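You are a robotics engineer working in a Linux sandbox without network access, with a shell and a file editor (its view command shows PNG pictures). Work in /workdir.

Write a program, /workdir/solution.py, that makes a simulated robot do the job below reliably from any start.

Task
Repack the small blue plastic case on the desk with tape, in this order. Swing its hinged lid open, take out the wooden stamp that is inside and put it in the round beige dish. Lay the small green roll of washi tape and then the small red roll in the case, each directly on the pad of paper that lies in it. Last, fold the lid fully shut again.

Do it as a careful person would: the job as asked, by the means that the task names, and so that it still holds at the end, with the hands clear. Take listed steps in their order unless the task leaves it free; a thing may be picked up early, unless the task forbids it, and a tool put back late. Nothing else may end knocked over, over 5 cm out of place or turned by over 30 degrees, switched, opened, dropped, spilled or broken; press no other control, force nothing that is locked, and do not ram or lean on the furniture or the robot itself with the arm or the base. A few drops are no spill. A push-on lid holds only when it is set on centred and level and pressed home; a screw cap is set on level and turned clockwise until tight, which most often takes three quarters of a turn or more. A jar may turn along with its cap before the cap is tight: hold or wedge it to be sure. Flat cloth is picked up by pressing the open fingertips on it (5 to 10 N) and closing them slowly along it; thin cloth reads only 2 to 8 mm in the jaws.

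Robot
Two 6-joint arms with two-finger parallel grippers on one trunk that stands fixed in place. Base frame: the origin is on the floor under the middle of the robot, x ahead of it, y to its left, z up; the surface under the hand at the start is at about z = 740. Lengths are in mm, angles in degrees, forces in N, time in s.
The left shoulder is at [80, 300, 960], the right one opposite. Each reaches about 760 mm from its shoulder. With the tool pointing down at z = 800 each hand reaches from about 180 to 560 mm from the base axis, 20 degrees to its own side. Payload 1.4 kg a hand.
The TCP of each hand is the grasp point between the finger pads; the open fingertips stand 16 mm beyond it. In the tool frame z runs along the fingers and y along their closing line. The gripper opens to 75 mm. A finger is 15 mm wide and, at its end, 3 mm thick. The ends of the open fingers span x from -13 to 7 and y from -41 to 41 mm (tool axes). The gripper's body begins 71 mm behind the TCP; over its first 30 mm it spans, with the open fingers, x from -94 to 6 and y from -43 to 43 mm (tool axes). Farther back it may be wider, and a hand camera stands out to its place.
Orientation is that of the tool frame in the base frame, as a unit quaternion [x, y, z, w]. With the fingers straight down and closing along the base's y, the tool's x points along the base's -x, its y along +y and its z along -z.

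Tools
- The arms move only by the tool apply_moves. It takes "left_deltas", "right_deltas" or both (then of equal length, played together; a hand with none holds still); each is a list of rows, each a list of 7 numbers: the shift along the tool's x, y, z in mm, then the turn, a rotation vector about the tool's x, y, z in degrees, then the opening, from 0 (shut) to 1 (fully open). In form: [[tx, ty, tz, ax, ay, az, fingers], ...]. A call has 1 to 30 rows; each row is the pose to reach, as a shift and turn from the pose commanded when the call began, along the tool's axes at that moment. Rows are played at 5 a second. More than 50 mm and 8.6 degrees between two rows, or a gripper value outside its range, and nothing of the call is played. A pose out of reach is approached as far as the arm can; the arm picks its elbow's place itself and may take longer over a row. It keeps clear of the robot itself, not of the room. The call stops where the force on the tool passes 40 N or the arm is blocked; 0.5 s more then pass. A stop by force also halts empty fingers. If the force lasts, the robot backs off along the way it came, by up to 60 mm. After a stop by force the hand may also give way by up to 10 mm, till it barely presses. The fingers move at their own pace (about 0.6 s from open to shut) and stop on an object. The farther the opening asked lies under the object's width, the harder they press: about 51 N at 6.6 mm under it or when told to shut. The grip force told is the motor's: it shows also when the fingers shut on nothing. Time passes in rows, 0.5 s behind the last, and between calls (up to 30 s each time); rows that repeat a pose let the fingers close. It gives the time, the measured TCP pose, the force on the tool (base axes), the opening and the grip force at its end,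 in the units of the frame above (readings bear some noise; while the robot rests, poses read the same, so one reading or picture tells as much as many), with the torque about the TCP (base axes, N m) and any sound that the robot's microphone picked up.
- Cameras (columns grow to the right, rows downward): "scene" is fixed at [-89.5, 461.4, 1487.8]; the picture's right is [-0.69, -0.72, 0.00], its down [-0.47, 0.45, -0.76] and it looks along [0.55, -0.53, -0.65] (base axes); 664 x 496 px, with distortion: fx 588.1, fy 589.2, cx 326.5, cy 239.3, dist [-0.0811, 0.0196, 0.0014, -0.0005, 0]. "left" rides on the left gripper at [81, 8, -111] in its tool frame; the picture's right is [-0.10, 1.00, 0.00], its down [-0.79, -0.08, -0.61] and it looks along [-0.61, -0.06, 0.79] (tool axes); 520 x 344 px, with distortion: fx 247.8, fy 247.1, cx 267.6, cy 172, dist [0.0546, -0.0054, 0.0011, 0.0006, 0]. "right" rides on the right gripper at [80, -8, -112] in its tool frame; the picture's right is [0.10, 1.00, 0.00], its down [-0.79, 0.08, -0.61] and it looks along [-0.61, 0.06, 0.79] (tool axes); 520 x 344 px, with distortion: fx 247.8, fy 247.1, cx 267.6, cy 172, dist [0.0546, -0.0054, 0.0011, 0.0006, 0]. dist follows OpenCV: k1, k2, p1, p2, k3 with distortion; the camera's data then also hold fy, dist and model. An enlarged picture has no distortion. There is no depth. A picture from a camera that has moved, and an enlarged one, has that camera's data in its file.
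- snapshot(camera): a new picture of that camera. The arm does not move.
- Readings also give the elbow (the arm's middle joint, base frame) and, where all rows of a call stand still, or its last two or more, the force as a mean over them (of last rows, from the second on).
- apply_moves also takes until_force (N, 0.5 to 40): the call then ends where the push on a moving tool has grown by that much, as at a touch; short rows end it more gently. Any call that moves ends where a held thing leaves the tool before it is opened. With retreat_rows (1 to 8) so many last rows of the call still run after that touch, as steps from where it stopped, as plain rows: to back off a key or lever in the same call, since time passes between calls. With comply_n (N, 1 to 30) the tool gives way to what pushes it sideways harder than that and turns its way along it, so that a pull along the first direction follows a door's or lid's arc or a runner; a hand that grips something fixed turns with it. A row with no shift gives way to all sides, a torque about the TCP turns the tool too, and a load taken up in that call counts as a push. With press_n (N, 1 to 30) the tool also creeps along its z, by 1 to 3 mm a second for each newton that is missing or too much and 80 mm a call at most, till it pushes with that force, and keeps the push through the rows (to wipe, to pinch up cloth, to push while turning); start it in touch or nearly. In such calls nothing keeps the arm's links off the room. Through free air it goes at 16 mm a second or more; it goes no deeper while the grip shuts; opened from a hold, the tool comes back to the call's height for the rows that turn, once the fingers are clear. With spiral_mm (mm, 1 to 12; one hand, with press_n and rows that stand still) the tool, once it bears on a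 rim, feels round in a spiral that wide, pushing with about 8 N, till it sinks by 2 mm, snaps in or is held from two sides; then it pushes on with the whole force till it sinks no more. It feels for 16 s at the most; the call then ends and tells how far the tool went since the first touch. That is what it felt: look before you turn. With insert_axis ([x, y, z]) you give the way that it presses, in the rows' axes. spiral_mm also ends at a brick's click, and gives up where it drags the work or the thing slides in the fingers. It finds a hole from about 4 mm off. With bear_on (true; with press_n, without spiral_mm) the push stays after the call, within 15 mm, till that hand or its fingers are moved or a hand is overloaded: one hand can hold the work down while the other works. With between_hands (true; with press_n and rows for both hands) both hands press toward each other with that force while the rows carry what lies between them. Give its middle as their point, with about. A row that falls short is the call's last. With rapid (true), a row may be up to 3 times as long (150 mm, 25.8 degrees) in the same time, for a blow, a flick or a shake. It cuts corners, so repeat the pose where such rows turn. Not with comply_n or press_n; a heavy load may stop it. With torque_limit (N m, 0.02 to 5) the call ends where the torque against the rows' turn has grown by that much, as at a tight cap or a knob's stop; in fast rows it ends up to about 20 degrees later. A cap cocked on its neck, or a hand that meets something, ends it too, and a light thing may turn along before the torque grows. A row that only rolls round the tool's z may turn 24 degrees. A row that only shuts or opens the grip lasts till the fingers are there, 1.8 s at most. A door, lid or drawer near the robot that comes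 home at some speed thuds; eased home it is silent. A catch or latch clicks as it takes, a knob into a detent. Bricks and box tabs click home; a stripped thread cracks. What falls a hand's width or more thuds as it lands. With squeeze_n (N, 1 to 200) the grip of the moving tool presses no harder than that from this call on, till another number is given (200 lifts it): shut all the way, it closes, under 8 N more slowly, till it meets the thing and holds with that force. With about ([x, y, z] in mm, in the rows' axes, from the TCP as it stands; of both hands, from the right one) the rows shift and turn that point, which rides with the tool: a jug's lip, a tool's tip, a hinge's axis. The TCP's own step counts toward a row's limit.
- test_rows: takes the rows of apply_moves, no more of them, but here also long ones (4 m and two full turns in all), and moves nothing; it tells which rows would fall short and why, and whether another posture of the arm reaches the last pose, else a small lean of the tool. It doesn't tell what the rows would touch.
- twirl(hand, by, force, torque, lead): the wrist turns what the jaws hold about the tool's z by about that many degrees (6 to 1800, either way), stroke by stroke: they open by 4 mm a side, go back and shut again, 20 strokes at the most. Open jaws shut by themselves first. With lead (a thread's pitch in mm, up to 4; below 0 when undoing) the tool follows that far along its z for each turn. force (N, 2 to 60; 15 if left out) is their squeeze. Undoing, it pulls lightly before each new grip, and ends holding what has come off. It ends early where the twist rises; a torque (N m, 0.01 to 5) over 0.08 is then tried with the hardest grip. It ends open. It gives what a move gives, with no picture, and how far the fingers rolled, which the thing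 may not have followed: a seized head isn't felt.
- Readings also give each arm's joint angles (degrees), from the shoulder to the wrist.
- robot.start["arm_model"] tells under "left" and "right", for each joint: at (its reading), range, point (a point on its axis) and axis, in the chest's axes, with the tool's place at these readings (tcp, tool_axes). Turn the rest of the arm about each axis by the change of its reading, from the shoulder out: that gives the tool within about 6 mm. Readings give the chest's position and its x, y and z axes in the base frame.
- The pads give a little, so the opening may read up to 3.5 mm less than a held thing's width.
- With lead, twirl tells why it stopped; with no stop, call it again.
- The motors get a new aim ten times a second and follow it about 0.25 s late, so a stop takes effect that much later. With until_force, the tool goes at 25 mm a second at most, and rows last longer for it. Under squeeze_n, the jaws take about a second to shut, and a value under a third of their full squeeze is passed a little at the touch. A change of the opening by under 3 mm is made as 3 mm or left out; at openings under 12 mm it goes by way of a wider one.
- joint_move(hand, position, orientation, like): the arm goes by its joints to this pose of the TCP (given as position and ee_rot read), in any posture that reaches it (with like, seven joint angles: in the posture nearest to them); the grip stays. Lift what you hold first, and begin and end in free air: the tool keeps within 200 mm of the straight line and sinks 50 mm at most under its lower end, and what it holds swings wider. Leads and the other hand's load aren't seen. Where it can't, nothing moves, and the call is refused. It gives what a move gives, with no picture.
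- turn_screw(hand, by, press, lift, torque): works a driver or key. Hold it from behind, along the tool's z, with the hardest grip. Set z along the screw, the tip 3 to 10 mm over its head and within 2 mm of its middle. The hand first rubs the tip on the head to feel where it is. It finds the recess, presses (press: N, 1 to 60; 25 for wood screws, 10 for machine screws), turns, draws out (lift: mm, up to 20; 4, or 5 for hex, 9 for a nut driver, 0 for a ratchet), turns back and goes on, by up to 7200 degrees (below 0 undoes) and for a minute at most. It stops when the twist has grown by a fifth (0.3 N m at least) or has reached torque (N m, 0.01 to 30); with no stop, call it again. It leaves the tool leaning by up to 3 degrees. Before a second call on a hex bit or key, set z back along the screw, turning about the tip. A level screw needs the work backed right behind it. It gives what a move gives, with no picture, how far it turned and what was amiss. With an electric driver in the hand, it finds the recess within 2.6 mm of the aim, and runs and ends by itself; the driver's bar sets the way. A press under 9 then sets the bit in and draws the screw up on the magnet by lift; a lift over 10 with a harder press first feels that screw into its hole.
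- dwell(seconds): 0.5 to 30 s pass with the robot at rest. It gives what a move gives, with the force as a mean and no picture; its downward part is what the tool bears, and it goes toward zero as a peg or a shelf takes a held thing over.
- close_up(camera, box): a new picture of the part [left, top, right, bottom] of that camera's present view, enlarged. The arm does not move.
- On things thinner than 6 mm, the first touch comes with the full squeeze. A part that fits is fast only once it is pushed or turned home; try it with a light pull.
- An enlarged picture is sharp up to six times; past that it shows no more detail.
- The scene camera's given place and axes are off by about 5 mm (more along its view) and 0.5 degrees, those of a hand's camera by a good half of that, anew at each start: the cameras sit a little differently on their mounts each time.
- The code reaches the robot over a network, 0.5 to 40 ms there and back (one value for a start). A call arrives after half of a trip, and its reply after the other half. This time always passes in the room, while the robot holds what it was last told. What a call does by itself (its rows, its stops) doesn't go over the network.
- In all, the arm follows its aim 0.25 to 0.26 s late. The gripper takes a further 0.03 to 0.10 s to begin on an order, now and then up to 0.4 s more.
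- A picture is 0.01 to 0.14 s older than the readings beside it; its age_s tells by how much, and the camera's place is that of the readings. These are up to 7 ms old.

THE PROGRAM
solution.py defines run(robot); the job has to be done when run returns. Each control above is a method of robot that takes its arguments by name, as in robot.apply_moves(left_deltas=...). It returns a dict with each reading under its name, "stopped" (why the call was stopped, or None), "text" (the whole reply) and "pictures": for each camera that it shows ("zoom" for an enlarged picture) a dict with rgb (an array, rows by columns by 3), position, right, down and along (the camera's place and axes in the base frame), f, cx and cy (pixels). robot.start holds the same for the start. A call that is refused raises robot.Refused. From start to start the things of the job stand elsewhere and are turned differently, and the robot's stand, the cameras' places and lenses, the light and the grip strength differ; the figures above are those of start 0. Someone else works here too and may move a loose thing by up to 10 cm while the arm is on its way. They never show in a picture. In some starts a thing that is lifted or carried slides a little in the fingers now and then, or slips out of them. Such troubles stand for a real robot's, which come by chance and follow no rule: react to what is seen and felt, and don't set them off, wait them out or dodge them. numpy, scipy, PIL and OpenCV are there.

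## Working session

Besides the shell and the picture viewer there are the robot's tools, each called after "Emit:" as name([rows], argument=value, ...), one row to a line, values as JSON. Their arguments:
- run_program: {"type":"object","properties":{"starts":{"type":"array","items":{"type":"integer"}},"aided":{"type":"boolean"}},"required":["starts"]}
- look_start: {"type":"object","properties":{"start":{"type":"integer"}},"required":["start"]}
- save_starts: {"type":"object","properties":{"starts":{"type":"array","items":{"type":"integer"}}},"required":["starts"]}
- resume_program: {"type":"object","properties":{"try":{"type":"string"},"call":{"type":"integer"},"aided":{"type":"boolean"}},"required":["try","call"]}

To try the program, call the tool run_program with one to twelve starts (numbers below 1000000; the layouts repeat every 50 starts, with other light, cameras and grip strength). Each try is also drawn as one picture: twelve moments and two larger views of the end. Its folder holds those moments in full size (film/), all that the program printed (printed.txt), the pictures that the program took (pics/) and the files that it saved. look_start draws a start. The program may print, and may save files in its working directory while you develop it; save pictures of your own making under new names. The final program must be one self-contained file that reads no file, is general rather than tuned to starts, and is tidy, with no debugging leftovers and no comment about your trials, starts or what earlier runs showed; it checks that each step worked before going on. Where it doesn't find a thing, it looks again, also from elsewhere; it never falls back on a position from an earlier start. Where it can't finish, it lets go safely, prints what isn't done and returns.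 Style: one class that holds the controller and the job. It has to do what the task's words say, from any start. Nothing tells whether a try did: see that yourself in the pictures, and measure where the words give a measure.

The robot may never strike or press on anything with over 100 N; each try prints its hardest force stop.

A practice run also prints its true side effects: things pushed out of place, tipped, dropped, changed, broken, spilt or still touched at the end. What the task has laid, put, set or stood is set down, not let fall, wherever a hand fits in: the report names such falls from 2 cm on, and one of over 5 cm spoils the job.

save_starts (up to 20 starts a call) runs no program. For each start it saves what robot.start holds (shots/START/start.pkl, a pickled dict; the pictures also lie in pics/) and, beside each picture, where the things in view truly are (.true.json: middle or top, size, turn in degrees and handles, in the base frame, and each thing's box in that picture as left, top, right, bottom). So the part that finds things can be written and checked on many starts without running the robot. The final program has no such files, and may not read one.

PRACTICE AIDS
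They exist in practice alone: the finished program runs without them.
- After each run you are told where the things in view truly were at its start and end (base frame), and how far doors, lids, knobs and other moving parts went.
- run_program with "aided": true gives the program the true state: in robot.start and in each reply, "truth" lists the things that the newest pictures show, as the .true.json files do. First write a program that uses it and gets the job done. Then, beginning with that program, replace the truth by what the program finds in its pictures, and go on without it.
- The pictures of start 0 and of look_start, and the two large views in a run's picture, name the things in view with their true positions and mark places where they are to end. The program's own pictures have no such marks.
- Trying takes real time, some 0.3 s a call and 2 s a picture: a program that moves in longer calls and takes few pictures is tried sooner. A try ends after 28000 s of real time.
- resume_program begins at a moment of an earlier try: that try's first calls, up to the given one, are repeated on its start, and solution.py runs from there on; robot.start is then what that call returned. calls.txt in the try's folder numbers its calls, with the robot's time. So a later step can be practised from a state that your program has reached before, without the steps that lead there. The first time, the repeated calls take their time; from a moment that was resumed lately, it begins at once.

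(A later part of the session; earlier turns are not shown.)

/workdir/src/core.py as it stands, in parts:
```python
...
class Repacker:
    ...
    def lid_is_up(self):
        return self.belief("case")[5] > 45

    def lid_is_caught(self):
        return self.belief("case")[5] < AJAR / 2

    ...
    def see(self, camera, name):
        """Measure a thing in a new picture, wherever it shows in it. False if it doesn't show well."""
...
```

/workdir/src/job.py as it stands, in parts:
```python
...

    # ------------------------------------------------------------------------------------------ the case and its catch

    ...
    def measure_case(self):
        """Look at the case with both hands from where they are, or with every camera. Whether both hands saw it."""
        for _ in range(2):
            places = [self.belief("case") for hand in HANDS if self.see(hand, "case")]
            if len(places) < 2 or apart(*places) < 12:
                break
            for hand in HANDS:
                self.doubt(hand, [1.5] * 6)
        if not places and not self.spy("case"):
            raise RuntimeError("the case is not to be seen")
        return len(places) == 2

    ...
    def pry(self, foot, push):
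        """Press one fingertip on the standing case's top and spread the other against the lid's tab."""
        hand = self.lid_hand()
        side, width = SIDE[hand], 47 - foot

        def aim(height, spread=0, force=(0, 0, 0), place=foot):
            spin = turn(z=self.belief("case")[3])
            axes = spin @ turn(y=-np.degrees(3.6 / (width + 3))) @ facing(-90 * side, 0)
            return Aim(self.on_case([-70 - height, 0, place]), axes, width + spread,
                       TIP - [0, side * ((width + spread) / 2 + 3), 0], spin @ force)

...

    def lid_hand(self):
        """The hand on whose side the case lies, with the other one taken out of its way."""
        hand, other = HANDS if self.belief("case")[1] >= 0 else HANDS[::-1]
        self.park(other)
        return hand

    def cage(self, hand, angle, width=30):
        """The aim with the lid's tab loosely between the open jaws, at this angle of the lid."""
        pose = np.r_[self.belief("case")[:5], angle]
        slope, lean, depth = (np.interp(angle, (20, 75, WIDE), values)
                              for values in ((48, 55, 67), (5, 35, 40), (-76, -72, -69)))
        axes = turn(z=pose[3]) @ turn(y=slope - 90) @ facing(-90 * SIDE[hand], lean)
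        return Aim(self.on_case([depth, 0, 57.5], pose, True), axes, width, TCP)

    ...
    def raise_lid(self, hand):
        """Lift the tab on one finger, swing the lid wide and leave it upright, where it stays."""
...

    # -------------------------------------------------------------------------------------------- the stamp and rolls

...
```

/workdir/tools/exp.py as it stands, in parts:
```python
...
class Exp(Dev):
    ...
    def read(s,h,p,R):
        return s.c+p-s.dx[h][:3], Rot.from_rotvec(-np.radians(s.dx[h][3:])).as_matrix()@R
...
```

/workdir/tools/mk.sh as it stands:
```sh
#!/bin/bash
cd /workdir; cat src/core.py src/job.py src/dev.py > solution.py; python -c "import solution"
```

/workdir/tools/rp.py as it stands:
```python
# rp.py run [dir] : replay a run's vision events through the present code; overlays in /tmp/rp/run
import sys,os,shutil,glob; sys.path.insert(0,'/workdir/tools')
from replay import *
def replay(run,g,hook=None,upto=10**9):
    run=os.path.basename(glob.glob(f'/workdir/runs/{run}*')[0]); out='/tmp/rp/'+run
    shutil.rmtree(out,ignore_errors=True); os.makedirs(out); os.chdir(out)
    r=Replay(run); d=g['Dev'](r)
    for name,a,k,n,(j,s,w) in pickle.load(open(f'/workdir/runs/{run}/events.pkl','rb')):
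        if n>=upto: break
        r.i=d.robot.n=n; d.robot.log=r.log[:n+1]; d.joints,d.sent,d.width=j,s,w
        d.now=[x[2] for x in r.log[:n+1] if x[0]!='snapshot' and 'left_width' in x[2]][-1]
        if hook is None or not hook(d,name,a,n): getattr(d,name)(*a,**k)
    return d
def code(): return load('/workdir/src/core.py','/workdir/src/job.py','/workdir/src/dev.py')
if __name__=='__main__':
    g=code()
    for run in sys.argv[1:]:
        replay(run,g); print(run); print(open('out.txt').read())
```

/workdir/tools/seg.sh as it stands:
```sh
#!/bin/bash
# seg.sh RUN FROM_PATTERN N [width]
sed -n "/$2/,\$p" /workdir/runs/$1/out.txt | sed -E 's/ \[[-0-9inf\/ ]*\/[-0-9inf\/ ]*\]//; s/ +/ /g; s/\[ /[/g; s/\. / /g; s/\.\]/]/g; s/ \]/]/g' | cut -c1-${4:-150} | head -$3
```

```bash
cd /workdir; python - <<'EOF'
import re
p='src/job.py'; s=open(p).read()
s=s.replace('def lid_hand(self):\n        """The hand on whose side the case lies, with the other one taken out of its way."""','def choose_hand(self):\n        """Give the hand on whose side the case lies, and take the other one out of its way."""').replace('self.lid_hand()','self.choose_hand()')
s=s.replace('''        hand = self.choose_hand()
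        self.raise_lid(hand)
''','''        hand = self.choose_hand()
        if not self.lid_is_up():
            self.raise_lid(hand)
''')
s=s.replace('''        self.see(hand, "case")
        axes = self.cage(hand, 0).axes
''','''        self.see(hand, "case")
        if self.lid_is_caught():
            raise RuntimeError("the lid's catch has taken again")
        axes = self.cage(hand, 0).axes
''')
s=s.replace("    # ------------------------------------------------------------------------------------------ the case and its catch","    # --------------------------------------------------------------------------------------- the case and its catch")
s=s.replace("    # -------------------------------------------------------------------------------------------- the stamp and rolls","    # ------------------------------------------------------------------------------------------ the stamp and rolls")
open(p,'w').write(s)
for p in ('src/core.py','src/job.py'):
    s=open(p).read()
    s=re.sub(r'^    # -+ (.*)$',lambda m:'    # '+'-'*(113-len(m.group(1)))+' '+m.group(1),s,flags=re.M)
    open(p,'w').write(s)
EOF
tools/mk.sh; awk 'length>120{print FILENAME": "FNR": "length}' src/core.py src/job.py
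grep -A1 "== raise_lid" runs/0{39,40,42,43,44}*/out.txt -h >/dev/null; for d in runs/0{39,40,42,43,44}*; do grep -v "^  #" $d/out.txt | grep -A1 "== raise_lid" | tail -1 | sed -E 's/ +/ /g' | cut -c1-175; done | awk '{print}' | sed -E 's/dpiv.*lid/lid/' | head -40
for r in 044_start26 043_start9; do python tools/rp.py $r | grep "see\|spy\|in_case" | sed -E 's/ +/ /g' > /tmp/a.txt; grep "^#" runs/$r/out.txt | sed -E 's/ +/ /g' > /tmp/b.txt; diff /tmp/a.txt /tmp/b.txt | grep -c "^<"; wc -l < /tmp/a.txt; diff /tmp/a.txt /tmp/b.txt | head -6 | cut -c1-200; done
```

```text
#50 see l case ok 0.77>0.70 [152/152 152/152 93/94 35/36 38/38 151/152 36/37 144/145 144/145 93/94 46/47 48/49 117/118 43/44] [397.6 19.8 740. -2. 0. 2.6] dpiv [-1.5 -0.6 0. ]
#53 see l case ok 0.78>0.76 [151/152 151/152 111/112 73/75 45/46 150/151 99/100 144/145 144/145 107/108 88/90 46/46 133/134 95/97] [488.2 20.4 740. -1.4 0. 2.6] dpiv [16.1 -0.
#50 see r case ok 0.77>0.72 [158/158 158/158 147/148 38/39 41/42 69/69 156/157 146/147 146/147 104/105 75/77 41/42 42/43 134/135] [447.9 -28. 740. 2. -0. 2.6] dpiv [ 1.9 4.5 -
#70 see l case ok 0.77>0.70 [154/155 154/154 81/81 71/75 45/46 147/148 49/50 142/143 142/142 87/89 76/79 48/49 88/90 67/70] [449.5 13.8 740. -2.4 0. 2.6] dpiv [ 1.5 -6.2 0. ] 
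#54 see l case ok 0.79>0.74 [155/155 155/155 98/99 70/75 44/44 156/156 58/58 144/145 144/145 104/105 76/81 51/52 123/124 51/51] [445.3 71.4 740. -1.5 0. 2.6] dpiv [-2.8 -1.5 -
#55 see l case ok 0.78>0.75 [160/161 160/161 158/159 42/43 52/53 160/161 159/160 150/151 150/151 98/99 73/75 80/81 139/140 61/61] [405.2 6. 740. 0.5 0. 2.6] dpiv [ 9.2 -21.4 -
#54 see l case ok 0.78>0.71 [156/157 156/157 98/98 43/45 37/37 156/157 41/42 145/146 145/146 105/105 61/63 36/37 121/122 37/38] [472.1 25.1 740. -1.5 -0. 2.6] dpiv [-3.9 2.2 -
#53 see l case ok 0.80>0.74 [153/153 153/153 146/147 59/60 46/49 153/154 53/54 142/142 144/144 95/96 70/71 51/53 136/136 49/50] [475.6 75.6 740. -1.8 0. 2.6] dpiv [-4.4 5.4 0.
#52 see r case ok 0.79>0.76 [130/131 130/131 104/105 73/78 34/35 69/70 133/134 122/123 122/123 87/88 75/79 64/65 35/36 94/94] [471.7 -38. 740. -1.9 0. 2.6] dpiv [-1.4 -6.4 -0.
#54 see l case ok 0.79>0.76 [162/162 162/162 101/102 72/77 65/67 160/161 51/52 147/147 147/147 106/107 73/78 92/93 123/124 54/55] [453.1 60.5 740. -3. -0. 2.6] dpiv [ 6. -14.3
#61 see l case ok 0.81>0.77 [162/162 162/162 107/108 108/108 152/152 161/162 103/103 152/153 152/153 97/98 95/95 96/97 140/141 96/97] [446.5 26.5 740. -1.5 0. 2.6] dpiv [-0.5 
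#61 see l case ok 0.80>0.75 [158/158 158/158 99/100 111/111 53/55 160/161 48/49 144/144 143/144 95/95 96/97 63/65 124/124 49/50] [448.3 70.9 740.1 -1.2 -0. 2.6] dpiv [-0.7 1.4
#64 see l case ok 0.78>0.76 [158/159 158/159 158/159 158/159 160/161 158/159 106/107 150/151 150/151 105/105 119/119 98/99 149/150 103/103] [406.7 5.9 740. 0. 0. 2.6] dpiv [ 8
#81 see r case ok 0.82>0.80 [160/161 160/161 115/115 129/130 91/91 86/86 160/161 146/147 146/147 108/109 103/103 106/107 52/53 145/147] [457.7 -51.1 740. -1.4 -0. 2.6] dpiv [ 
#63 see l case ok 0.80>0.78 [155/155 155/155 155/155 155/155 155/155 155/155 155/155 147/147 147/147 147/147 146/146 147/147 146/146 138/138] [452.5 16.9 740. -2.1 -0. 2.6] dp
#63 see r case ok 0.79>0.74 [153/154 153/154 76/77 154/155 37/37 148/148 153/154 143/143 142/143 90/91 96/96 45/45 93/93 107/107] [474.9 -38.7 740. 1. 0. 2.6] dpiv [-4.1 -7.5 
#64 see r case ok 0.78>0.72 [161/162 161/162 64/65 160/162 44/45 98/99 159/160 148/148 148/148 87/88 98/99 90/91 90/92 102/103] [437.1 -36.8 740. 0.8 0. 2.6] dpiv [-11.9 -8.8 
#164 see l case ok 0.77>0.69 [170/171 170/171 69/70 171/172 59/60 171/171 81/82 159/160 159/160 80/82 104/105 56/56 128/128 93/94] [471.6 51.5 740. -4.7 -0. 2.6] dpiv [ 12.4 -
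#63 see l case ok 0.79>0.71 [169/170 169/170 37/38 39/40 38/38 164/166 43/44 157/158 157/158 46/47 56/58 49/49 97/99 48/49] [446.1 26.6 740. -1.4 0. 2.6] dpiv [-2.9 7.8 0. ] d
#64 see l case ok 0.78>0.72 [156/157 156/157 78/79 160/161 49/49 160/161 112/112 149/149 149/150 95/96 110/111 56/57 119/120 99/99] [443.4 62.7 740. -3.2 0. 2.6] dpiv [-4.7 -9
#63 see l case ok 0.79>0.76 [158/159 158/159 97/97 88/89 91/92 157/158 86/88 147/148 147/148 91/93 88/90 92/93 133/134 54/55] [444.5 7.1 740. 0.7 0. 2.6] dpiv [ -0.5 -18.1 -0.
#64 see l case ok 0.78>0.74 [141/141 141/141 91/92 42/43 45/47 142/143 74/75 132/132 132/132 65/67 46/47 57/59 110/111 71/73] [443.6 22.4 740. -1.1 -0. 2.6] dpiv [-4.5 4. -0. 
#61 see l case ok 0.80>0.74 [151/152 151/152 61/62 133/134 59/60 150/151 75/76 142/143 142/143 75/76 89/90 55/56 98/98 87/88] [394.7 24.3 740. -2.6 0. 2.6] dpiv [-4.3 3.1 0. ]
#63 see r case ok 0.79>0.70 [158/158 158/158 62/64 31/32 47/48 156/158 98/99 145/146 145/146 98/99 66/67 94/95 133/134 96/97] [454.2 -25.3 740. 1.7 -0. 2.6] dpiv [ 8.1 3.9 -0.
#60 see l case ok 0.79>0.74 [162/162 162/162 125/126 162/163 44/45 162/163 53/54 149/149 148/149 107/108 114/115 42/43 135/136 55/56] [444.9 71.3 740. -1.7 -0. 2.6] dpiv [-2.2
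#61 see l case ok 0.78>0.74 [155/155 155/155 100/101 154/155 154/155 154/155 101/101 150/151 150/151 93/94 122/123 115/116 148/149 90/91] [460.7 60.1 740. 0.5 -0. 2.6] dpiv [ 
#64 see r case ok 0.79>0.77 [155/155 155/155 77/78 71/72 81/82 83/84 156/157 143/144 143/144 87/89 88/90 90/91 87/89 92/93] [446.6 -38.2 740. 0.3 -0. 2.6] dpiv [ 2.6 -5.9 -0. 
#63 see l case ok 0.78>0.70 [168/168 168/168 40/41 87/88 44/46 167/168 54/55 156/157 156/157 60/61 89/90 56/59 95/96 73/75] [451.9 26.3 740. -0.7 0. 2.6] dpiv [ 3.9 9.5 -0. ] 
#61 see l case ok 0.78>0.70 [164/165 164/165 95/96 48/50 45/46 123/124 63/64 158/159 158/159 85/88 88/90 48/49 99/100 76/78] [394.9 26.9 740. -0.5 0. 2.6] dpiv [-3.1 9.3 0. ] 
#68 see l case ok 0.79>0.72 [163/164 163/164 87/88 55/56 78/79 108/109 39/40 153/153 153/153 86/88 66/67 58/59 97/98 62/63] [473.3 22.6 740. -0.5 0. 2.6] dpiv [-9.7 -1. 0. ] d
#66 see l case ok 0.81>0.76 [168/169 168/169 101/102 165/165 84/84 165/166 56/57 156/156 156/156 106/106 108/108 97/98 139/140 58/59] [450.5 22.7 740. -2.2 0. 2.6] dpiv [-1.6 
#61 see r case ok 0.78>0.75 [156/157 156/157 151/151 148/149 152/153 94/95 155/156 145/145 145/145 92/93 104/105 98/98 90/90 123/123] [441.7 -31.5 740. 1. 0. 2.6] dpiv [-4.3 -
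#63 see l case ok 0.80>0.76 [162/163 162/163 94/95 99/100 81/81 154/156 68/69 150/151 150/151 96/97 102/103 94/95 103/104 85/87] [453.6 57.1 740. -3.9 -0. 2.6] dpiv [ 8.4 -15.
#64 see l case ok 0.77>0.70 [167/167 167/167 39/40 44/45 39/40 164/165 38/39 153/154 153/154 62/64 63/64 41/42 94/95 53/54] [447.4 22.5 740. -1.7 0. 2.6] dpiv [ 2.4 -0.6 0. ] 
3
57
30,31c30,31
< #92 see l dish ok 0.80>0.84 [63/65 64/65 64/65] [369.7 200.2 740. -0. ] d [ 1.7 -3.8 -0. ] yaw -87.0 tilt 0
< #94 see l dish ok 0.85>0.84 [68/68 67/68 68/68] [370. 199. 740. -0.] d [ 2. -5. -0.] yaw -87.0 tilt 0
---
> #92 see l dish ok 0.72>0.76 [63/65 64/65 64/65] [369.7 200.2 740. -0. ] d [ 1.7 -3.8 -0. ] yaw -87.0 tilt 0
> #94 see l dish ok 0.87>0.86 [68/68 67/68 68/68] [370. 199. 740. -0.] d [ 2. -5. -0.] yaw -87.0 tilt 0
3
45
26c26
< #84 see l dish ok 0.82>0.82 [40/41 41/42 42/42] [418.4 273.8 740. 0. ] d [21.4 -6.2 -0. ] yaw -35.0 tilt 0
---
> #84 see l dish ok 0.53>0.53 [40/41 41/42 42/42] [418.4 273.8 740. 0. ] d [21.4 -6.2 -0. ] yaw -35.0 tilt 0
32c32
< #106 see r case ok 0.74>0.58 [206/208 206/208 65/66 65/66 81/84 62/62 92/96] [464.6 62.2 740.1 0.9 0. 91. ] dpiv [ 10.6 -13.7 0.1] dtab [ 12.2 -13.6 0.1] lid 90.4
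```

Emit:
run_program(starts=[50,51,52,53,54,55,56,57,58,60], aided=true)

```text
start 50: the program ran to its end; ended at 299 s after 158 calls; force stops 0; side effects: none; picture: runs/045_start50/film.png
truly, at the start (base frame, mm): autumn leaves project case lid middle [409.0, 20.0, 798.0], turned to -0.0 degrees (shut 0.0, open 170.0); rubber stamp middle [410.0, 20.0, 771.0], turned -180.0 degrees; sorting dish middle [378.0, 229.0, 758.0], turned -152.0 degrees; washi tape middle [357.0, -144.0, 747.0], turned 161.0 degrees; paper pad middle [410.0, 20.0, 750.0], turned -90.0 degrees; washi tape middle [522.0, -246.0, 747.0], turned 97.0 degrees; sequin packet middle [486.0, 435.0, 875.0], turned 179.0 degrees; sequin packet middle [482.0, 437.0, 846.0], turned 180.0 degrees; class card middle [350.0, -380.0, 741.0], turned -180.0 degrees; sequin packet middle [486.0, 436.0, 817.0], turned 178.0 degrees; basket middle [485.0, 440.0, 802.0], turned -90.0 degrees; sequin packet middle [481.0, 443.0, 788.0], turned -179.0 degrees; sequin packet middle [482.0, 439.0, 759.0], turned -178.0 degrees; stapler arm middle [585.0, 289.0, 781.0], turned to -0.0 degrees (shut 0.0, open 9.0); stapler middle [585.0, 290.0, 756.0], turned -100.0 degrees; coloured pencil middle [598.0, 164.0, 910.0], turned -176.0 degrees
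truly, at the end (base frame, mm): autumn leaves project case lid middle [401.0, 22.0, 798.0], turned to -0.0 degrees (shut 0.0, open 170.0); rubber stamp middle [367.0, 232.0, 760.0], turned 170.0 degrees; sorting dish middle [373.0, 231.0, 758.0], turned -153.0 degrees; washi tape middle [390.0, 43.0, 763.0], turned 138.0 degrees; paper pad middle [412.0, 23.0, 750.0], turned -92.0 degrees; washi tape middle [427.0, -3.0, 763.0], turned 75.0 degrees; sequin packet middle [486.0, 435.0, 875.0], turned 179.0 degrees; sequin packet middle [482.0, 437.0, 846.0], turned 180.0 degrees; sequin packet middle [486.0, 436.0, 817.0], turned 178.0 degrees; class card middle [350.0, -380.0, 741.0], turned -180.0 degrees; basket middle [485.0, 440.0, 802.0], turned -90.0 degrees; sequin packet middle [481.0, 443.0, 788.0], turned -179.0 degrees; sequin packet middle [482.0, 439.0, 759.0], turned -178.0 degrees; coloured pencil middle [598.0, 164.0, 910.0], turned -176.0 degrees; gel pen middle [605.0, -159.0, 979.0], turned -31.0 degrees; stapler arm middle [585.0, 289.0, 781.0], turned to -0.0 degrees (shut 0.0, open 9.0)
truly, parts that move: autumn leaves project case lid turns from 0 (shut) to 170 (open) degrees: -0 at the start, -0 to 103.9 on the way, -0 at the end; stapler arm turns from 0 (shut) to 9 (open) degrees: -0 at the start, -0 to -0 on the way, -0 at the end
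The case is repacked and shut.

start 51: the program ran to its end; ended at 300 s after 158 calls; force stops 0; side effects: none; picture: runs/045_start51/film.png
truly, at the start (base frame, mm): autumn leaves project case lid middle [459.0, 20.0, 798.0], turned to -0.0 degrees (shut 0.0, open 170.0); rubber stamp middle [460.0, 20.0, 771.0], turned -180.0 degrees; sorting dish middle [430.0, 244.0, 758.0], turned -64.0 degrees; washi tape middle [390.0, -263.0, 747.0], turned -9.0 degrees; paper pad middle [460.0, 20.0, 750.0], turned -90.0 degrees; washi tape middle [535.0, -223.0, 747.0], turned 105.0 degrees; class card middle [400.0, -380.0, 741.0], turned -180.0 degrees; sequin packet middle [536.0, 435.0, 875.0], turned 179.0 degrees; sequin packet middle [532.0, 437.0, 846.0], turned 180.0 degrees; sequin packet middle [536.0, 436.0, 817.0], turned 178.0 degrees; basket middle [535.0, 440.0, 802.0], turned -90.0 degrees; sequin packet middle [531.0, 443.0, 788.0], turned -179.0 degrees; sequin packet middle [532.0, 439.0, 759.0], turned -178.0 degrees; stapler arm middle [635.0, 289.0, 781.0], turned to -0.0 degrees (shut 0.0, open 9.0); stapler middle [635.0, 290.0, 756.0], turned -100.0 degrees; coloured pencil middle [648.0, 164.0, 910.0], turned -176.0 degrees
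truly, at the end (base frame, mm): autumn leaves project case lid middle [452.0, 21.0, 798.0], turned to -0.0 degrees (shut 0.0, open 170.0); rubber stamp middle [425.0, 245.0, 760.0], turned 171.0 degrees; sorting dish middle [430.0, 244.0, 758.0], turned -64.0 degrees; washi tape middle [438.0, 43.0, 763.0], turned 8.0 degrees; paper pad middle [463.0, 21.0, 750.0], turned -91.0 degrees; washi tape middle [474.0, -3.0, 763.0], turned 84.0 degrees; sequin packet middle [536.0, 435.0, 875.0], turned 179.0 degrees; sequin packet middle [532.0, 437.0, 846.0], turned 180.0 degrees; class card middle [400.0, -380.0, 741.0], turned -180.0 degrees; basket middle [535.0, 440.0, 802.0], turned -90.0 degrees; gel pen middle [655.0, -159.0, 979.0], turned -31.0 degrees; coloured pencil middle [648.0, 164.0, 910.0], turned -176.0 degrees; stapler arm middle [635.0, 289.0, 781.0], turned to -0.0 degrees (shut 0.0, open 9.0); gel pen middle [670.0, -268.0, 1006.0], turned 180.0 degrees; gel pen middle [667.0, -190.0, 1006.0], turned -177.0 degrees; coloured pencil middle [646.0, 148.0, 910.0], turned -117.0 degrees
truly, parts that move: autumn leaves project case lid turns from 0 (shut) to 170 (open) degrees: -0 at the start, -0 to 103.6 on the way, -0 at the end; stapler arm turns from 0 (shut) to 9 (open) degrees: -0 at the start, -0 to -0 on the way, -0 at the end
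The case is repacked and shut.

start 52: the program ran to its end; ended at 339 s after 302 calls; force stops 0; side effects: none; picture: runs/045_start52/film.png
truly, at the start (base frame, mm): autumn leaves project case lid middle [409.0, 20.0, 798.0], turned to -0.0 degrees (shut 0.0, open 170.0); rubber stamp middle [410.0, 20.0, 771.0], turned -180.0 degrees; sorting dish middle [441.0, 186.0, 758.0], turned -174.0 degrees; washi tape middle [310.0, -273.0, 747.0], turned -173.0 degrees; paper pad middle [410.0, 20.0, 750.0], turned -90.0 degrees; washi tape middle [461.0, -116.0, 747.0], turned -127.0 degrees; sequin packet middle [486.0, 435.0, 875.0], turned 179.0 degrees; sequin packet middle [482.0, 437.0, 846.0], turned 180.0 degrees; class card middle [350.0, -380.0, 741.0], turned -180.0 degrees; sequin packet middle [486.0, 436.0, 817.0], turned 178.0 degrees; basket middle [485.0, 440.0, 802.0], turned -90.0 degrees; sequin packet middle [481.0, 443.0, 788.0], turned -179.0 degrees; sequin packet middle [482.0, 439.0, 759.0], turned -178.0 degrees; stapler arm middle [585.0, 289.0, 781.0], turned to -0.0 degrees (shut 0.0, open 9.0); stapler middle [585.0, 290.0, 756.0], turned -100.0 degrees; coloured pencil middle [598.0, 164.0, 910.0], turned -176.0 degrees
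truly, at the end (base frame, mm): autumn leaves project case lid middle [477.0, 28.0, 870.0], turned to 90.9 degrees (shut 0.0, open 170.0); rubber stamp middle [444.0, 187.0, 760.0], turned 163.0 degrees; sorting dish middle [443.0, 186.0, 758.0], turned -173.0 degrees; washi tape middle [310.0, -273.0, 747.0], turned -173.0 degrees; paper pad middle [414.0, 25.0, 750.0], turned -87.0 degrees; washi tape middle [461.0, -116.0, 747.0], turned -127.0 degrees; sequin packet middle [486.0, 435.0, 875.0], turned 179.0 degrees; sequin packet middle [482.0, 437.0, 846.0], turned 180.0 degrees; class card middle [350.0, -380.0, 741.0], turned -180.0 degrees; sequin packet middle [486.0, 436.0, 817.0], turned 178.0 degrees; basket middle [485.0, 440.0, 802.0], turned -90.0 degrees; sequin packet middle [481.0, 443.0, 788.0], turned -179.0 degrees; gel pen middle [605.0, -159.0, 979.0], turned -31.0 degrees; sequin packet middle [482.0, 439.0, 759.0], turned -178.0 degrees; gel pen middle [617.0, -190.0, 1006.0], turned -177.0 degrees; gel pen middle [620.0, -268.0, 1006.0], turned 180.0 degrees
truly, parts that move: autumn leaves project case lid turns from 0 (shut) to 170 (open) degrees: -0 at the start, -0 to 104.2 on the way, 90.9 at the end; stapler arm turns from 0 (shut) to 9 (open) degrees: -0 at the start, -0 to -0 on the way, -0 at the end
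Trying to lay the green roll in the case: the green roll is not to be seen
Trying to lay the green roll in the case: the green roll is not to be seen
Trying to lay the green roll in the case: the green roll is not to be seen
Trying to lay the green roll in the case: the green roll is not to be seen
Trying to lay the green roll in the case: the green roll is not to be seen
Trying to lay the green roll in the case: the green roll is not to be seen
Trying to lay the green roll in the case: the green roll is not to be seen
Trying to lay the green roll in the case: the green roll is not to be seen
Not done: lay the green roll in the case; lay the red roll in the case; shut the lid

start 53: the program ran to its end; ended at 335 s after 180 calls; force stops 0; side effects: none; picture: runs/045_start53/film.png
truly, at the start (base frame, mm): autumn leaves project case lid middle [459.0, 20.0, 798.0], turned to -0.0 degrees (shut 0.0, open 170.0); rubber stamp middle [460.0, 20.0, 771.0], turned -180.0 degrees; sorting dish middle [399.0, 187.0, 758.0], turned 163.0 degrees; washi tape middle [410.0, -233.0, 747.0], turned -90.0 degrees; paper pad middle [460.0, 20.0, 750.0], turned -90.0 degrees; washi tape middle [489.0, -167.0, 747.0], turned 136.0 degrees; class card middle [400.0, -380.0, 741.0], turned -180.0 degrees; sequin packet middle [536.0, 435.0, 875.0], turned 179.0 degrees; sequin packet middle [532.0, 437.0, 846.0], turned 180.0 degrees; sequin packet middle [536.0, 436.0, 817.0], turned 178.0 degrees; basket middle [535.0, 440.0, 802.0], turned -90.0 degrees; sequin packet middle [531.0, 443.0, 788.0], turned -179.0 degrees; sequin packet middle [532.0, 439.0, 759.0], turned -178.0 degrees; stapler arm middle [635.0, 289.0, 781.0], turned to -0.0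 degrees (shut 0.0, open 9.0); stapler middle [635.0, 290.0, 756.0], turned -100.0 degrees; coloured pencil middle [648.0, 164.0, 910.0], turned -176.0 degrees
truly, at the end (base frame, mm): autumn leaves project case lid middle [451.0, 21.0, 798.0], turned to -0.0 degrees (shut 0.0, open 170.0); rubber stamp middle [397.0, 190.0, 760.0], turned 161.0 degrees; sorting dish middle [402.0, 187.0, 758.0], turned 164.0 degrees; washi tape middle [434.0, 42.0, 763.0], turned -82.0 degrees; paper pad middle [462.0, 22.0, 750.0], turned -90.0 degrees; washi tape middle [476.0, -4.0, 763.0], turned 46.0 degrees; sequin packet middle [536.0, 435.0, 875.0], turned 179.0 degrees; sequin packet middle [532.0, 437.0, 846.0], turned 180.0 degrees; class card middle [400.0, -380.0, 741.0], turned -180.0 degrees; basket middle [535.0, 440.0, 802.0], turned -90.0 degrees; gel pen middle [655.0, -159.0, 979.0], turned -31.0 degrees; coloured pencil middle [648.0, 164.0, 910.0], turned -176.0 degrees; gel pen middle [670.0, -268.0, 1006.0], turned 180.0 degrees; gel pen middle [667.0, -190.0, 1006.0], turned -177.0 degrees; stapler arm middle [635.0, 289.0, 781.0], turned to -0.0 degrees (shut 0.0, open 9.0); gel pen middle [670.0, -300.0, 1006.0], turned 180.0 degrees
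truly, parts that move: autumn leaves project case lid turns from 0 (shut) to 170 (open) degrees: -0 at the start, -0 to 104.6 on the way, -0 at the end; stapler arm turns from 0 (shut) to 9 (open) degrees: -0 at the start, -0 to -0 on the way, -0 at the end
Trying to put the stamp in the dish: stopped in row 5 (left hand): the held thing left the tool; the commanded pose is now the measured one
Trying to lay the red roll in the case: the red roll is no longer where it was
The case is repacked and shut.

start 54: the program ran to its end; ended at 314 s after 169 calls; force stops 0; side effects: none; picture: runs/045_start54/film.png
truly, at the start (base frame, mm): autumn leaves project case lid middle [509.0, -30.0, 798.0], turned to -0.0 degrees (shut 0.0, open 170.0); rubber stamp middle [510.0, -30.0, 771.0], turned -180.0 degrees; sorting dish middle [519.0, 133.0, 758.0], turned -82.0 degrees; washi tape middle [473.0, -273.0, 747.0], turned 95.0 degrees; paper pad middle [510.0, -30.0, 750.0], turned -90.0 degrees; washi tape middle [569.0, -393.0, 747.0], turned -101.0 degrees; class card middle [450.0, -430.0, 741.0], turned -180.0 degrees; sequin packet middle [586.0, 385.0, 875.0], turned 179.0 degrees; sequin packet middle [582.0, 387.0, 846.0], turned 180.0 degrees; sequin packet middle [586.0, 386.0, 817.0], turned 178.0 degrees; sequin packet middle [581.0, 393.0, 788.0], turned -179.0 degrees; basket middle [585.0, 390.0, 802.0], turned -90.0 degrees; sequin packet middle [582.0, 389.0, 759.0], turned -178.0 degrees; stapler arm middle [685.0, 239.0, 781.0], turned to -0.0 degrees (shut 0.0, open 9.0); project case middle [510.0, -30.0, 768.0], turned -90.0 degrees; stapler middle [685.0, 240.0, 756.0], turned -100.0 degrees
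truly, at the end (base frame, mm): autumn leaves project case lid middle [484.0, -34.0, 798.0], turned to -0.0 degrees (shut 0.0, open 170.0); rubber stamp middle [518.0, 135.0, 760.0], turned 164.0 degrees; sorting dish middle [520.0, 133.0, 758.0], turned -81.0 degrees; washi tape middle [468.0, -13.0, 763.0], turned 117.0 degrees; paper pad middle [495.0, -34.0, 750.0], turned -88.0 degrees; washi tape middle [508.0, -56.0, 763.0], turned -99.0 degrees; sequin packet middle [586.0, 385.0, 875.0], turned 179.0 degrees; class card middle [450.0, -430.0, 741.0], turned -180.0 degrees; sequin packet middle [582.0, 387.0, 846.0], turned 180.0 degrees; basket middle [585.0, 390.0, 802.0], turned -90.0 degrees; coloured pencil middle [698.0, 114.0, 910.0], turned -176.0 degrees; gel pen middle [705.0, -209.0, 979.0], turned -31.0 degrees; gel pen middle [720.0, -318.0, 1006.0], turned 180.0 degrees; coloured pencil middle [696.0, 98.0, 910.0], turned -117.0 degrees; stapler arm middle [685.0, 239.0, 781.0], turned to -0.0 degrees (shut 0.0, open 9.0); gel pen middle [717.0, -240.0, 1006.0], turned -177.0 degrees
truly, parts that move: autumn leaves project case lid turns from 0 (shut) to 170 (open) degrees: -0 at the start, -0 to 103.5 on the way, -0 at the end; stapler arm turns from 0 (shut) to 9 (open) degrees: -0 at the start, -0 to -0 on the way, -0 at the end
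Trying to lay the green roll in the case: the green roll is no longer where it was
The case is repacked and shut.

start 55: the program ran to its end; ended at 300 s after 156 calls; force stops 0; side effects: none; picture: runs/045_start55/film.png
truly, at the start (base frame, mm): autumn leaves project case lid middle [459.0, 70.0, 798.0], turned to -0.0 degrees (shut 0.0, open 170.0); rubber stamp middle [460.0, 70.0, 771.0], turned -180.0 degrees; sorting dish middle [371.0, 240.0, 758.0], turned -163.0 degrees; washi tape middle [425.0, -75.0, 747.0], turned -23.0 degrees; paper pad middle [460.0, 70.0, 750.0], turned -90.0 degrees; washi tape middle [360.0, -185.0, 747.0], turned 107.0 degrees; class card middle [400.0, -330.0, 741.0], turned -180.0 degrees; sequin packet middle [536.0, 485.0, 875.0], turned 179.0 degrees; sequin packet middle [532.0, 487.0, 846.0], turned 180.0 degrees; sequin packet middle [536.0, 486.0, 817.0], turned 178.0 degrees; basket middle [535.0, 490.0, 802.0], turned -90.0 degrees; sequin packet middle [531.0, 493.0, 788.0], turned -179.0 degrees; sequin packet middle [532.0, 489.0, 759.0], turned -178.0 degrees; stapler arm middle [635.0, 339.0, 781.0], turned to -0.0 degrees (shut 0.0, open 9.0); coloured pencil middle [648.0, 214.0, 910.0], turned -176.0 degrees; coloured pencil middle [646.0, 198.0, 910.0], turned -117.0 degrees
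truly, at the end (base frame, mm): autumn leaves project case lid middle [452.0, 74.0, 798.0], turned to -0.0 degrees (shut 0.0, open 170.0); rubber stamp middle [360.0, 243.0, 760.0], turned 173.0 degrees; sorting dish middle [367.0, 241.0, 758.0], turned -163.0 degrees; washi tape middle [435.0, 95.0, 763.0], turned -51.0 degrees; paper pad middle [464.0, 75.0, 750.0], turned -88.0 degrees; washi tape middle [477.0, 51.0, 763.0], turned 58.0 degrees; sequin packet middle [536.0, 485.0, 875.0], turned 179.0 degrees; sequin packet middle [532.0, 487.0, 846.0], turned 180.0 degrees; class card middle [400.0, -330.0, 741.0], turned -180.0 degrees; sequin packet middle [536.0, 486.0, 817.0], turned 178.0 degrees; basket middle [535.0, 490.0, 802.0], turned -90.0 degrees; sequin packet middle [531.0, 493.0, 788.0], turned -179.0 degrees; sequin packet middle [532.0, 489.0, 759.0], turned -178.0 degrees; gel pen middle [655.0, -109.0, 979.0], turned -31.0 degrees; gel pen middle [670.0, -218.0, 1006.0], turned 180.0 degrees; gel pen middle [667.0, -140.0, 1006.0], turned -177.0 degrees
truly, parts that move: autumn leaves project case lid turns from 0 (shut) to 170 (open) degrees: -0 at the start, -0 to 104 on the way, -0 at the end; stapler arm turns from 0 (shut) to 9 (open) degrees: -0 at the start, -0 to -0 on the way, -0 at the end
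The case is repacked and shut.

start 56: the program ran to its end; ended at 302 s after 158 calls; force stops 0; side effects: none; picture: runs/045_start56/film.png
truly, at the start (base frame, mm): autumn leaves project case lid middle [509.0, -30.0, 798.0], turned to -0.0 degrees (shut 0.0, open 170.0); rubber stamp middle [510.0, -30.0, 771.0], turned -180.0 degrees; sorting dish middle [467.0, 132.0, 758.0], turned -53.0 degrees; washi tape middle [554.0, -206.0, 747.0], turned -138.0 degrees; paper pad middle [510.0, -30.0, 750.0], turned -90.0 degrees; washi tape middle [410.0, -269.0, 747.0], turned 28.0 degrees; class card middle [450.0, -430.0, 741.0], turned -180.0 degrees; sequin packet middle [586.0, 385.0, 875.0], turned 179.0 degrees; sequin packet middle [582.0, 387.0, 846.0], turned 180.0 degrees; sequin packet middle [586.0, 386.0, 817.0], turned 178.0 degrees; sequin packet middle [581.0, 393.0, 788.0], turned -179.0 degrees; basket middle [585.0, 390.0, 802.0], turned -90.0 degrees; sequin packet middle [582.0, 389.0, 759.0], turned -178.0 degrees; stapler arm middle [685.0, 239.0, 781.0], turned to -0.0 degrees (shut 0.0, open 9.0); project case middle [510.0, -30.0, 768.0], turned -90.0 degrees; stapler middle [685.0, 240.0, 756.0], turned -100.0 degrees
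truly, at the end (base frame, mm): autumn leaves project case lid middle [483.0, -31.0, 798.0], turned to -0.0 degrees (shut 0.0, open 170.0); rubber stamp middle [462.0, 133.0, 760.0], turned 161.0 degrees; sorting dish middle [467.0, 132.0, 758.0], turned -54.0 degrees; washi tape middle [466.0, -10.0, 763.0], turned -129.0 degrees; paper pad middle [494.0, -31.0, 750.0], turned -89.0 degrees; washi tape middle [509.0, -52.0, 763.0], turned 18.0 degrees; sequin packet middle [586.0, 385.0, 875.0], turned 179.0 degrees; class card middle [450.0, -430.0, 741.0], turned -180.0 degrees; sequin packet middle [582.0, 387.0, 846.0], turned 180.0 degrees; sequin packet middle [586.0, 386.0, 817.0], turned 178.0 degrees; basket middle [585.0, 390.0, 802.0], turned -90.0 degrees; sequin packet middle [581.0, 393.0, 788.0], turned -179.0 degrees; sequin packet middle [582.0, 389.0, 759.0], turned -178.0 degrees; gel pen middle [705.0, -209.0, 979.0], turned -31.0 degrees; coloured pencil middle [698.0, 114.0, 910.0], turned -176.0 degrees; gel pen middle [720.0, -318.0, 1006.0], turned 180.0 degrees
truly, parts that move: autumn leaves project case lid turns from 0 (shut) to 170 (open) degrees: -0 at the start, -0 to 104.8 on the way, -0 at the end; stapler arm turns from 0 (shut) to 9 (open) degrees: -0 at the start, -0 to -0 on the way, -0 at the end
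The case is repacked and shut.

start 57: the program ran to its end; ended at 304 s after 159 calls; force stops 0; side effects: none; picture: runs/045_start57/film.png
truly, at the start (base frame, mm): autumn leaves project case lid middle [459.0, -30.0, 798.0], turned to -0.0 degrees (shut 0.0, open 170.0); rubber stamp middle [460.0, -30.0, 771.0], turned -180.0 degrees; sorting dish middle [366.0, 309.0, 758.0], turned -75.0 degrees; washi tape middle [420.0, -322.0, 747.0], turned -137.0 degrees; paper pad middle [460.0, -30.0, 750.0], turned -90.0 degrees; washi tape middle [562.0, -321.0, 747.0], turned 113.0 degrees; sequin packet middle [536.0, 385.0, 875.0], turned 179.0 degrees; sequin packet middle [532.0, 387.0, 846.0], turned 180.0 degrees; sequin packet middle [536.0, 386.0, 817.0], turned 178.0 degrees; sequin packet middle [531.0, 393.0, 788.0], turned -179.0 degrees; basket middle [535.0, 390.0, 802.0], turned -90.0 degrees; class card middle [400.0, -430.0, 741.0], turned -180.0 degrees; sequin packet middle [532.0, 389.0, 759.0], turned -178.0 degrees; stapler arm middle [635.0, 239.0, 781.0], turned to -0.0 degrees (shut 0.0, open 9.0); stapler middle [635.0, 240.0, 756.0], turned -100.0 degrees; gel pen middle [655.0, -209.0, 979.0], turned -31.0 degrees
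truly, at the end (base frame, mm): autumn leaves project case lid middle [450.0, -30.0, 798.0], turned to -0.0 degrees (shut 0.0, open 170.0); rubber stamp middle [361.0, 310.0, 760.0], turned -180.0 degrees; sorting dish middle [367.0, 311.0, 758.0], turned -77.0 degrees; washi tape middle [435.0, -9.0, 763.0], turned -117.0 degrees; paper pad middle [462.0, -31.0, 750.0], turned -90.0 degrees; washi tape middle [472.0, -52.0, 763.0], turned 102.0 degrees; sequin packet middle [536.0, 385.0, 875.0], turned 179.0 degrees; sequin packet middle [532.0, 387.0, 846.0], turned 180.0 degrees; class card middle [400.0, -430.0, 741.0], turned 180.0 degrees; sequin packet middle [536.0, 386.0, 817.0], turned 178.0 degrees; basket middle [535.0, 390.0, 802.0], turned -90.0 degrees; sequin packet middle [531.0, 393.0, 788.0], turned -179.0 degrees; sequin packet middle [532.0, 389.0, 759.0], turned -178.0 degrees; coloured pencil middle [648.0, 114.0, 910.0], turned -176.0 degrees; gel pen middle [655.0, -209.0, 979.0], turned -31.0 degrees; stapler arm middle [635.0, 239.0, 781.0], turned to -0.0 degrees (shut 0.0, open 9.0)
truly, parts that move: autumn leaves project case lid turns from 0 (shut) to 170 (open) degrees: -0 at the start, -0 to 104.2 on the way, -0 at the end; stapler arm turns from 0 (shut) to 9 (open) degrees: -0 at the start, -0 to -0 on the way, -0 at the end
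The case is repacked and shut.

start 58: the program ran to its end; ended at 264 s after 153 calls; force stops 0; side effects: none; picture: runs/045_start58/film.png
truly, at the start (base frame, mm): autumn leaves project case lid middle [459.0, -30.0, 798.0], turned to -0.0 degrees (shut 0.0, open 170.0); rubber stamp middle [460.0, -30.0, 771.0], turned -180.0 degrees; sorting dish middle [429.0, 189.0, 758.0], turned -147.0 degrees; washi tape middle [423.0, -254.0, 747.0], turned 168.0 degrees; paper pad middle [460.0, -30.0, 750.0], turned -90.0 degrees; washi tape middle [523.0, -411.0, 747.0], turned -169.0 degrees; sequin packet middle [536.0, 385.0, 875.0], turned 179.0 degrees; sequin packet middle [532.0, 387.0, 846.0], turned 180.0 degrees; sequin packet middle [536.0, 386.0, 817.0], turned 178.0 degrees; sequin packet middle [531.0, 393.0, 788.0], turned -179.0 degrees; basket middle [535.0, 390.0, 802.0], turned -90.0 degrees; class card middle [400.0, -430.0, 741.0], turned -180.0 degrees; sequin packet middle [532.0, 389.0, 759.0], turned -178.0 degrees; stapler arm middle [635.0, 239.0, 781.0], turned to -0.0 degrees (shut 0.0, open 9.0); stapler middle [635.0, 240.0, 756.0], turned -100.0 degrees; gel pen middle [655.0, -209.0, 979.0], turned -31.0 degrees
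truly, at the end (base frame, mm): autumn leaves project case lid middle [529.0, -30.0, 870.0], turned to 92.9 degrees (shut 0.0, open 170.0); rubber stamp middle [420.0, 192.0, 760.0], turned 163.0 degrees; sorting dish middle [426.0, 190.0, 758.0], turned -147.0 degrees; washi tape middle [434.0, -10.0, 763.0], turned 178.0 degrees; paper pad middle [462.0, -32.0, 750.0], turned -88.0 degrees; washi tape middle [527.0, -491.0, 747.0], turned -167.0 degrees; class card middle [400.0, -430.0, 741.0], turned -180.0 degrees; sequin packet middle [532.0, 387.0, 846.0], turned 180.0 degrees; sequin packet middle [536.0, 386.0, 817.0], turned 178.0 degrees; basket middle [535.0, 390.0, 802.0], turned -90.0 degrees; sequin packet middle [531.0, 393.0, 788.0], turned -179.0 degrees; sequin packet middle [532.0, 389.0, 759.0], turned -178.0 degrees; gel pen middle [655.0, -209.0, 979.0], turned -31.0 degrees; stapler arm middle [635.0, 239.0, 781.0], turned to -0.0 degrees (shut 0.0, open 9.0); gel pen middle [670.0, -318.0, 1006.0], turned 180.0 degrees; gel pen middle [667.0, -240.0, 1006.0], turned -177.0 degrees
truly, parts that move: autumn leaves project case lid turns from 0 (shut) to 170 (open) degrees: -0 at the start, -0 to 98.8 on the way, 92.9 at the end; stapler arm turns from 0 (shut) to 9 (open) degrees: -0 at the start, -0 to -0 on the way, -0 at the end
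Trying to lay the red roll in the case: the red roll is no longer where it was
Trying to lay the red roll in the case: there is no room to reach in
Trying to lay the red roll in the case: there is no room to reach in
Trying to lay the red roll in the case: there is no room to reach in
Trying to lay the red roll in the case: there is no room to reach in
Trying to lay the red roll in the case: there is no room to reach in
Trying to lay the red roll in the case: there is no room to reach in
Trying to lay the red roll in the case: there is no room to reach in
Not done: lay the red roll in the case; shut the lid

start 60: the program ran to its end; ended at 303 s after 160 calls; force stops 0; side effects: none; picture: runs/045_start60/film.png
truly, at the start (base frame, mm): autumn leaves project case lid middle [459.0, 20.0, 798.0], turned to -0.0 degrees (shut 0.0, open 170.0); rubber stamp middle [460.0, 20.0, 771.0], turned -180.0 degrees; sorting dish middle [425.0, 198.0, 758.0], turned -2.0 degrees; washi tape middle [474.0, -142.0, 747.0], turned 107.0 degrees; paper pad middle [460.0, 20.0, 750.0], turned -90.0 degrees; washi tape middle [509.0, -316.0, 747.0], turned 71.0 degrees; class card middle [400.0, -380.0, 741.0], turned -180.0 degrees; sequin packet middle [536.0, 435.0, 875.0], turned 179.0 degrees; sequin packet middle [532.0, 437.0, 846.0], turned 180.0 degrees; sequin packet middle [536.0, 436.0, 817.0], turned 178.0 degrees; basket middle [535.0, 440.0, 802.0], turned -90.0 degrees; sequin packet middle [531.0, 443.0, 788.0], turned -179.0 degrees; sequin packet middle [532.0, 439.0, 759.0], turned -178.0 degrees; stapler arm middle [635.0, 289.0, 781.0], turned to -0.0 degrees (shut 0.0, open 9.0); stapler middle [635.0, 290.0, 756.0], turned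 -100.0 degrees; coloured pencil middle [648.0, 164.0, 910.0], turned -176.0 degrees
truly, at the end (base frame, mm): autumn leaves project case lid middle [454.0, 19.0, 798.0], turned to -0.0 degrees (shut 0.0, open 170.0); rubber stamp middle [422.0, 202.0, 760.0], turned 162.0 degrees; sorting dish middle [427.0, 198.0, 758.0], turned 0.0 degrees; washi tape middle [437.0, 41.0, 763.0], turned 105.0 degrees; paper pad middle [465.0, 19.0, 750.0], turned -93.0 degrees; washi tape middle [476.0, -5.0, 763.0], turned 58.0 degrees; sequin packet middle [536.0, 435.0, 875.0], turned 179.0 degrees; sequin packet middle [532.0, 437.0, 846.0], turned 180.0 degrees; class card middle [400.0, -380.0, 741.0], turned -180.0 degrees; basket middle [535.0, 440.0, 802.0], turned -90.0 degrees; coloured pencil middle [648.0, 164.0, 910.0], turned -176.0 degrees; stapler arm middle [635.0, 289.0, 781.0], turned to -0.0 degrees (shut 0.0, open 9.0); coloured pencil middle [646.0, 148.0, 910.0], turned -117.0 degrees; gel pen middle [655.0, -159.0, 979.0], turned -31.0 degrees; coloured pencil middle [662.0, 170.0, 910.0], turned 124.0 degrees; gel pen middle [670.0, -268.0, 1006.0], turned 180.0 degrees
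truly, parts that move: autumn leaves project case lid turns from 0 (shut) to 170 (open) degrees: -0 at the start, -0 to 104 on the way, -0 at the end; stapler arm turns from 0 (shut) to 9 (open) degrees: -0 at the start, -0 to -0 on the way, -0 at the end
The case is repacked and shut.
```

```bash
cd /workdir; tools/seg.sh 045_start52 "stow right green" 400 | grep -v "^ #" | head -24; grep spy runs/045_start52/out.txt | head -4 | cut -c1-140; ls runs/045_start52/*green*.jpg | head -8; echo; tools/seg.sh 045_start58 "stow right red" 400 | grep -v "^ #" | head -16;  tools/seg.sh 045_start58 "raise_lid" 16
```

```text
== stow right green
== pick right green
== sight right green
#103 spy green FAIL 0.14 [0 0 0 0] d [-310 273 -740] yaw -173.0 tilt 0
#105 see r green FAIL 0.00>0.00 [] [0 0 0 0] d [-310 273 -740] yaw -173.0 tilt 0
#108 spy green FAIL 0.13 [0 0 0 0] d [-310 273 -740] yaw -173.0 tilt 0
#110 see r green FAIL 0.00>0.00 [] [0 0 0 0] d [-310 273 -740] yaw -173.0 tilt 0
#113 spy green FAIL 0.13 [0 0 0 0] d [-310 273 -740] yaw -173.0 tilt 0
#115 see r green FAIL 0.00>0.00 [] [0 0 0 0] d [-310 273 -740] yaw -173.0 tilt 0
#118 spy green FAIL 0.12 [0 0 0 0] d [-310 273 -740] yaw -173.0 tilt 0
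#120 see r green FAIL 0.00>0.00 [] [0 0 0 0] d [-310 273 -740] yaw -173.0 tilt 0
#123 spy green FAIL 0.12 [0 0 0 0] d [-310 273 -740] yaw -173.0 tilt 0
>>> Trying to lay the green roll in the case: the green roll is not to be seen
== back_off
== stow right green
== pick right green
== sight right green
#128 spy green FAIL 0.13 [0 0 0 0] d [-310 273 -740] yaw -173.0 tilt 0
#130 see r green FAIL 0.00>0.00 [] [0 0 0 0] d [-310 273 -740] yaw -173.0 tilt 0
#133 spy green FAIL 0.13 [0 0 0 0] d [-310 273 -740] yaw -173.0 tilt 0
#135 see r green FAIL 0.00>0.00 [] [0 0 0 0] d [-310 273 -740] yaw -173.0 tilt 0
#138 spy green FAIL 0.12 [0 0 0 0] d [-310 273 -740] yaw -173.0 tilt 0
#140 see r green FAIL 0.00>0.00 [] [0 0 0 0] d [-310 273 -740] yaw -173.0 tilt 0
#143 spy green FAIL 0.12 [0 0 0 0] d [-310 273 -740] yaw -173.0 tilt 0
#3 spy case ok 0.52 [406.4  26.1 740.    3.    0.    0. ] dpiv [-3.7  9.9  0. ] dtab [-3.5  2.2  0. ] lid -0.0
#6 spy dish ok 0.70 [446.8 199.2 740.    0. ] d [ 5.8 13.2  0. ] yaw -174.0 tilt 0
#9 spy green FAIL 0.13 [0. 0. 0. 0.] d [-310.  273. -740.] yaw -173.0 tilt 0
#12 spy red ok 0.91 [ 489.5 -122.2  740.     0. ] d [28.5 -6.2  0. ] yaw -127.0 tilt 0
runs/045_start52/v105_right_green.jpg
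runs/045_start52/v110_right_green.jpg
runs/045_start52/v115_right_green.jpg
runs/045_start52/v120_right_green.jpg
runs/045_start52/v130_right_green.jpg
runs/045_start52/v135_right_green.jpg
runs/045_start52/v140_right_green.jpg
runs/045_start52/v145_right_green.jpg

== stow right red
== pick right red
== sight right red
#119 see r red ok 0.90>0.92 [507.9 -422.1 740 0] d [-15.1 -11.1 -0] yaw -169.0 tilt 0
#121 see r red ok 0.89>0.89 [511.8 -503.9 740 0] d [-15.2 -12.9 -0] yaw -167.0 tilt 0
>>> Trying to lay the red roll in the case: the red roll is no longer where it was
== back_off
== stow right red
== pick right red
== sight right red
#125 see r red ok 0.81>0.66 [511.8 -504.1 740 -0] d [-15.2 -13.1 -0] yaw -167.0 tilt 0
>>> Trying to lay the red roll in the case: there is no room to reach in
== back_off
== stow right red
== pick right red
== sight right red
== raise_lid right
 #62 110.8 r tcp [342.4 -40.9 822] err [1.2 -0.2 2.2] defl 4 F [-0.6, -4.1, 1.6] w 60.0 0.0
#63 see r case ok 0.80>0.78 [434.8 -38.3 740 0.7 -0 2.6] dpiv [-10.2 -6.4 -0] dtab [-10 -3.2 -0.3] lid 2.6
 #64 113.4 r tcp [360.4 -40.9 812.4] err [0.7 -0.4 0.9] defl 4 F [-1.9, -2.1, 1.5] w 50.2 0.1
 #65 116.2 r tcp [371.5 -41.2 836.4] err [-1.3 -0.8 -2.2] defl 9 F [-0.1, -0.1, -2.3] w 50.2 0.1
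 #66 117.1 r tcp [370.8 -40.1 852.5] err [1 -1 -0.3] defl 7 F [1.9, 4.1, -3.2] w 30.0 0.1
 #67 122.2 r tcp [540.8 -38 934.7] err [-0.6 -1 1] defl 5 F [-6.2, -1.7, -1.3] w 30.0 0.1
 #68 123.8 r tcp [504 -38.6 939] err [-0.8 -1.1 -0.5] defl 4 F [-0.6, -0.8, -0.4] w 30.0 0.0
 #69 125.9 r tcp [494.1 -64.3 970.4] err [0.9 0.9 -0.2] defl 4 F [3.5, 2.6, 0.0] w 55.9 0.1
 #70 128.8 r tcp [401.4 -56.9 980.4] err [0.7 0.2 0.4] defl 3 F [-3.0, -3.6, -1.9] w 74.9 0.0
 #71 131.0 r tcp [374 -67.6 888] err [-2.6 -2 -2.5] defl 4 F [1.3, -0.5, 1.2] w 74.9 0.1
#72 see r case ok 0.86>0.78 [441.2 -38.1 740 0.7 -0 89.6] dpiv [-10.8 -7.2 -0] dtab [-8.8 -7.2 -0] lid 88.9
 #73 136.0 r tcp [377.7 -302.1 923.8] err [2 0.1 -1.8] defl 4 F [2.0, 0.1, -0.5] w 74.9 0.1
== stow left stamp
== pick left stamp
== sight left stamp
```

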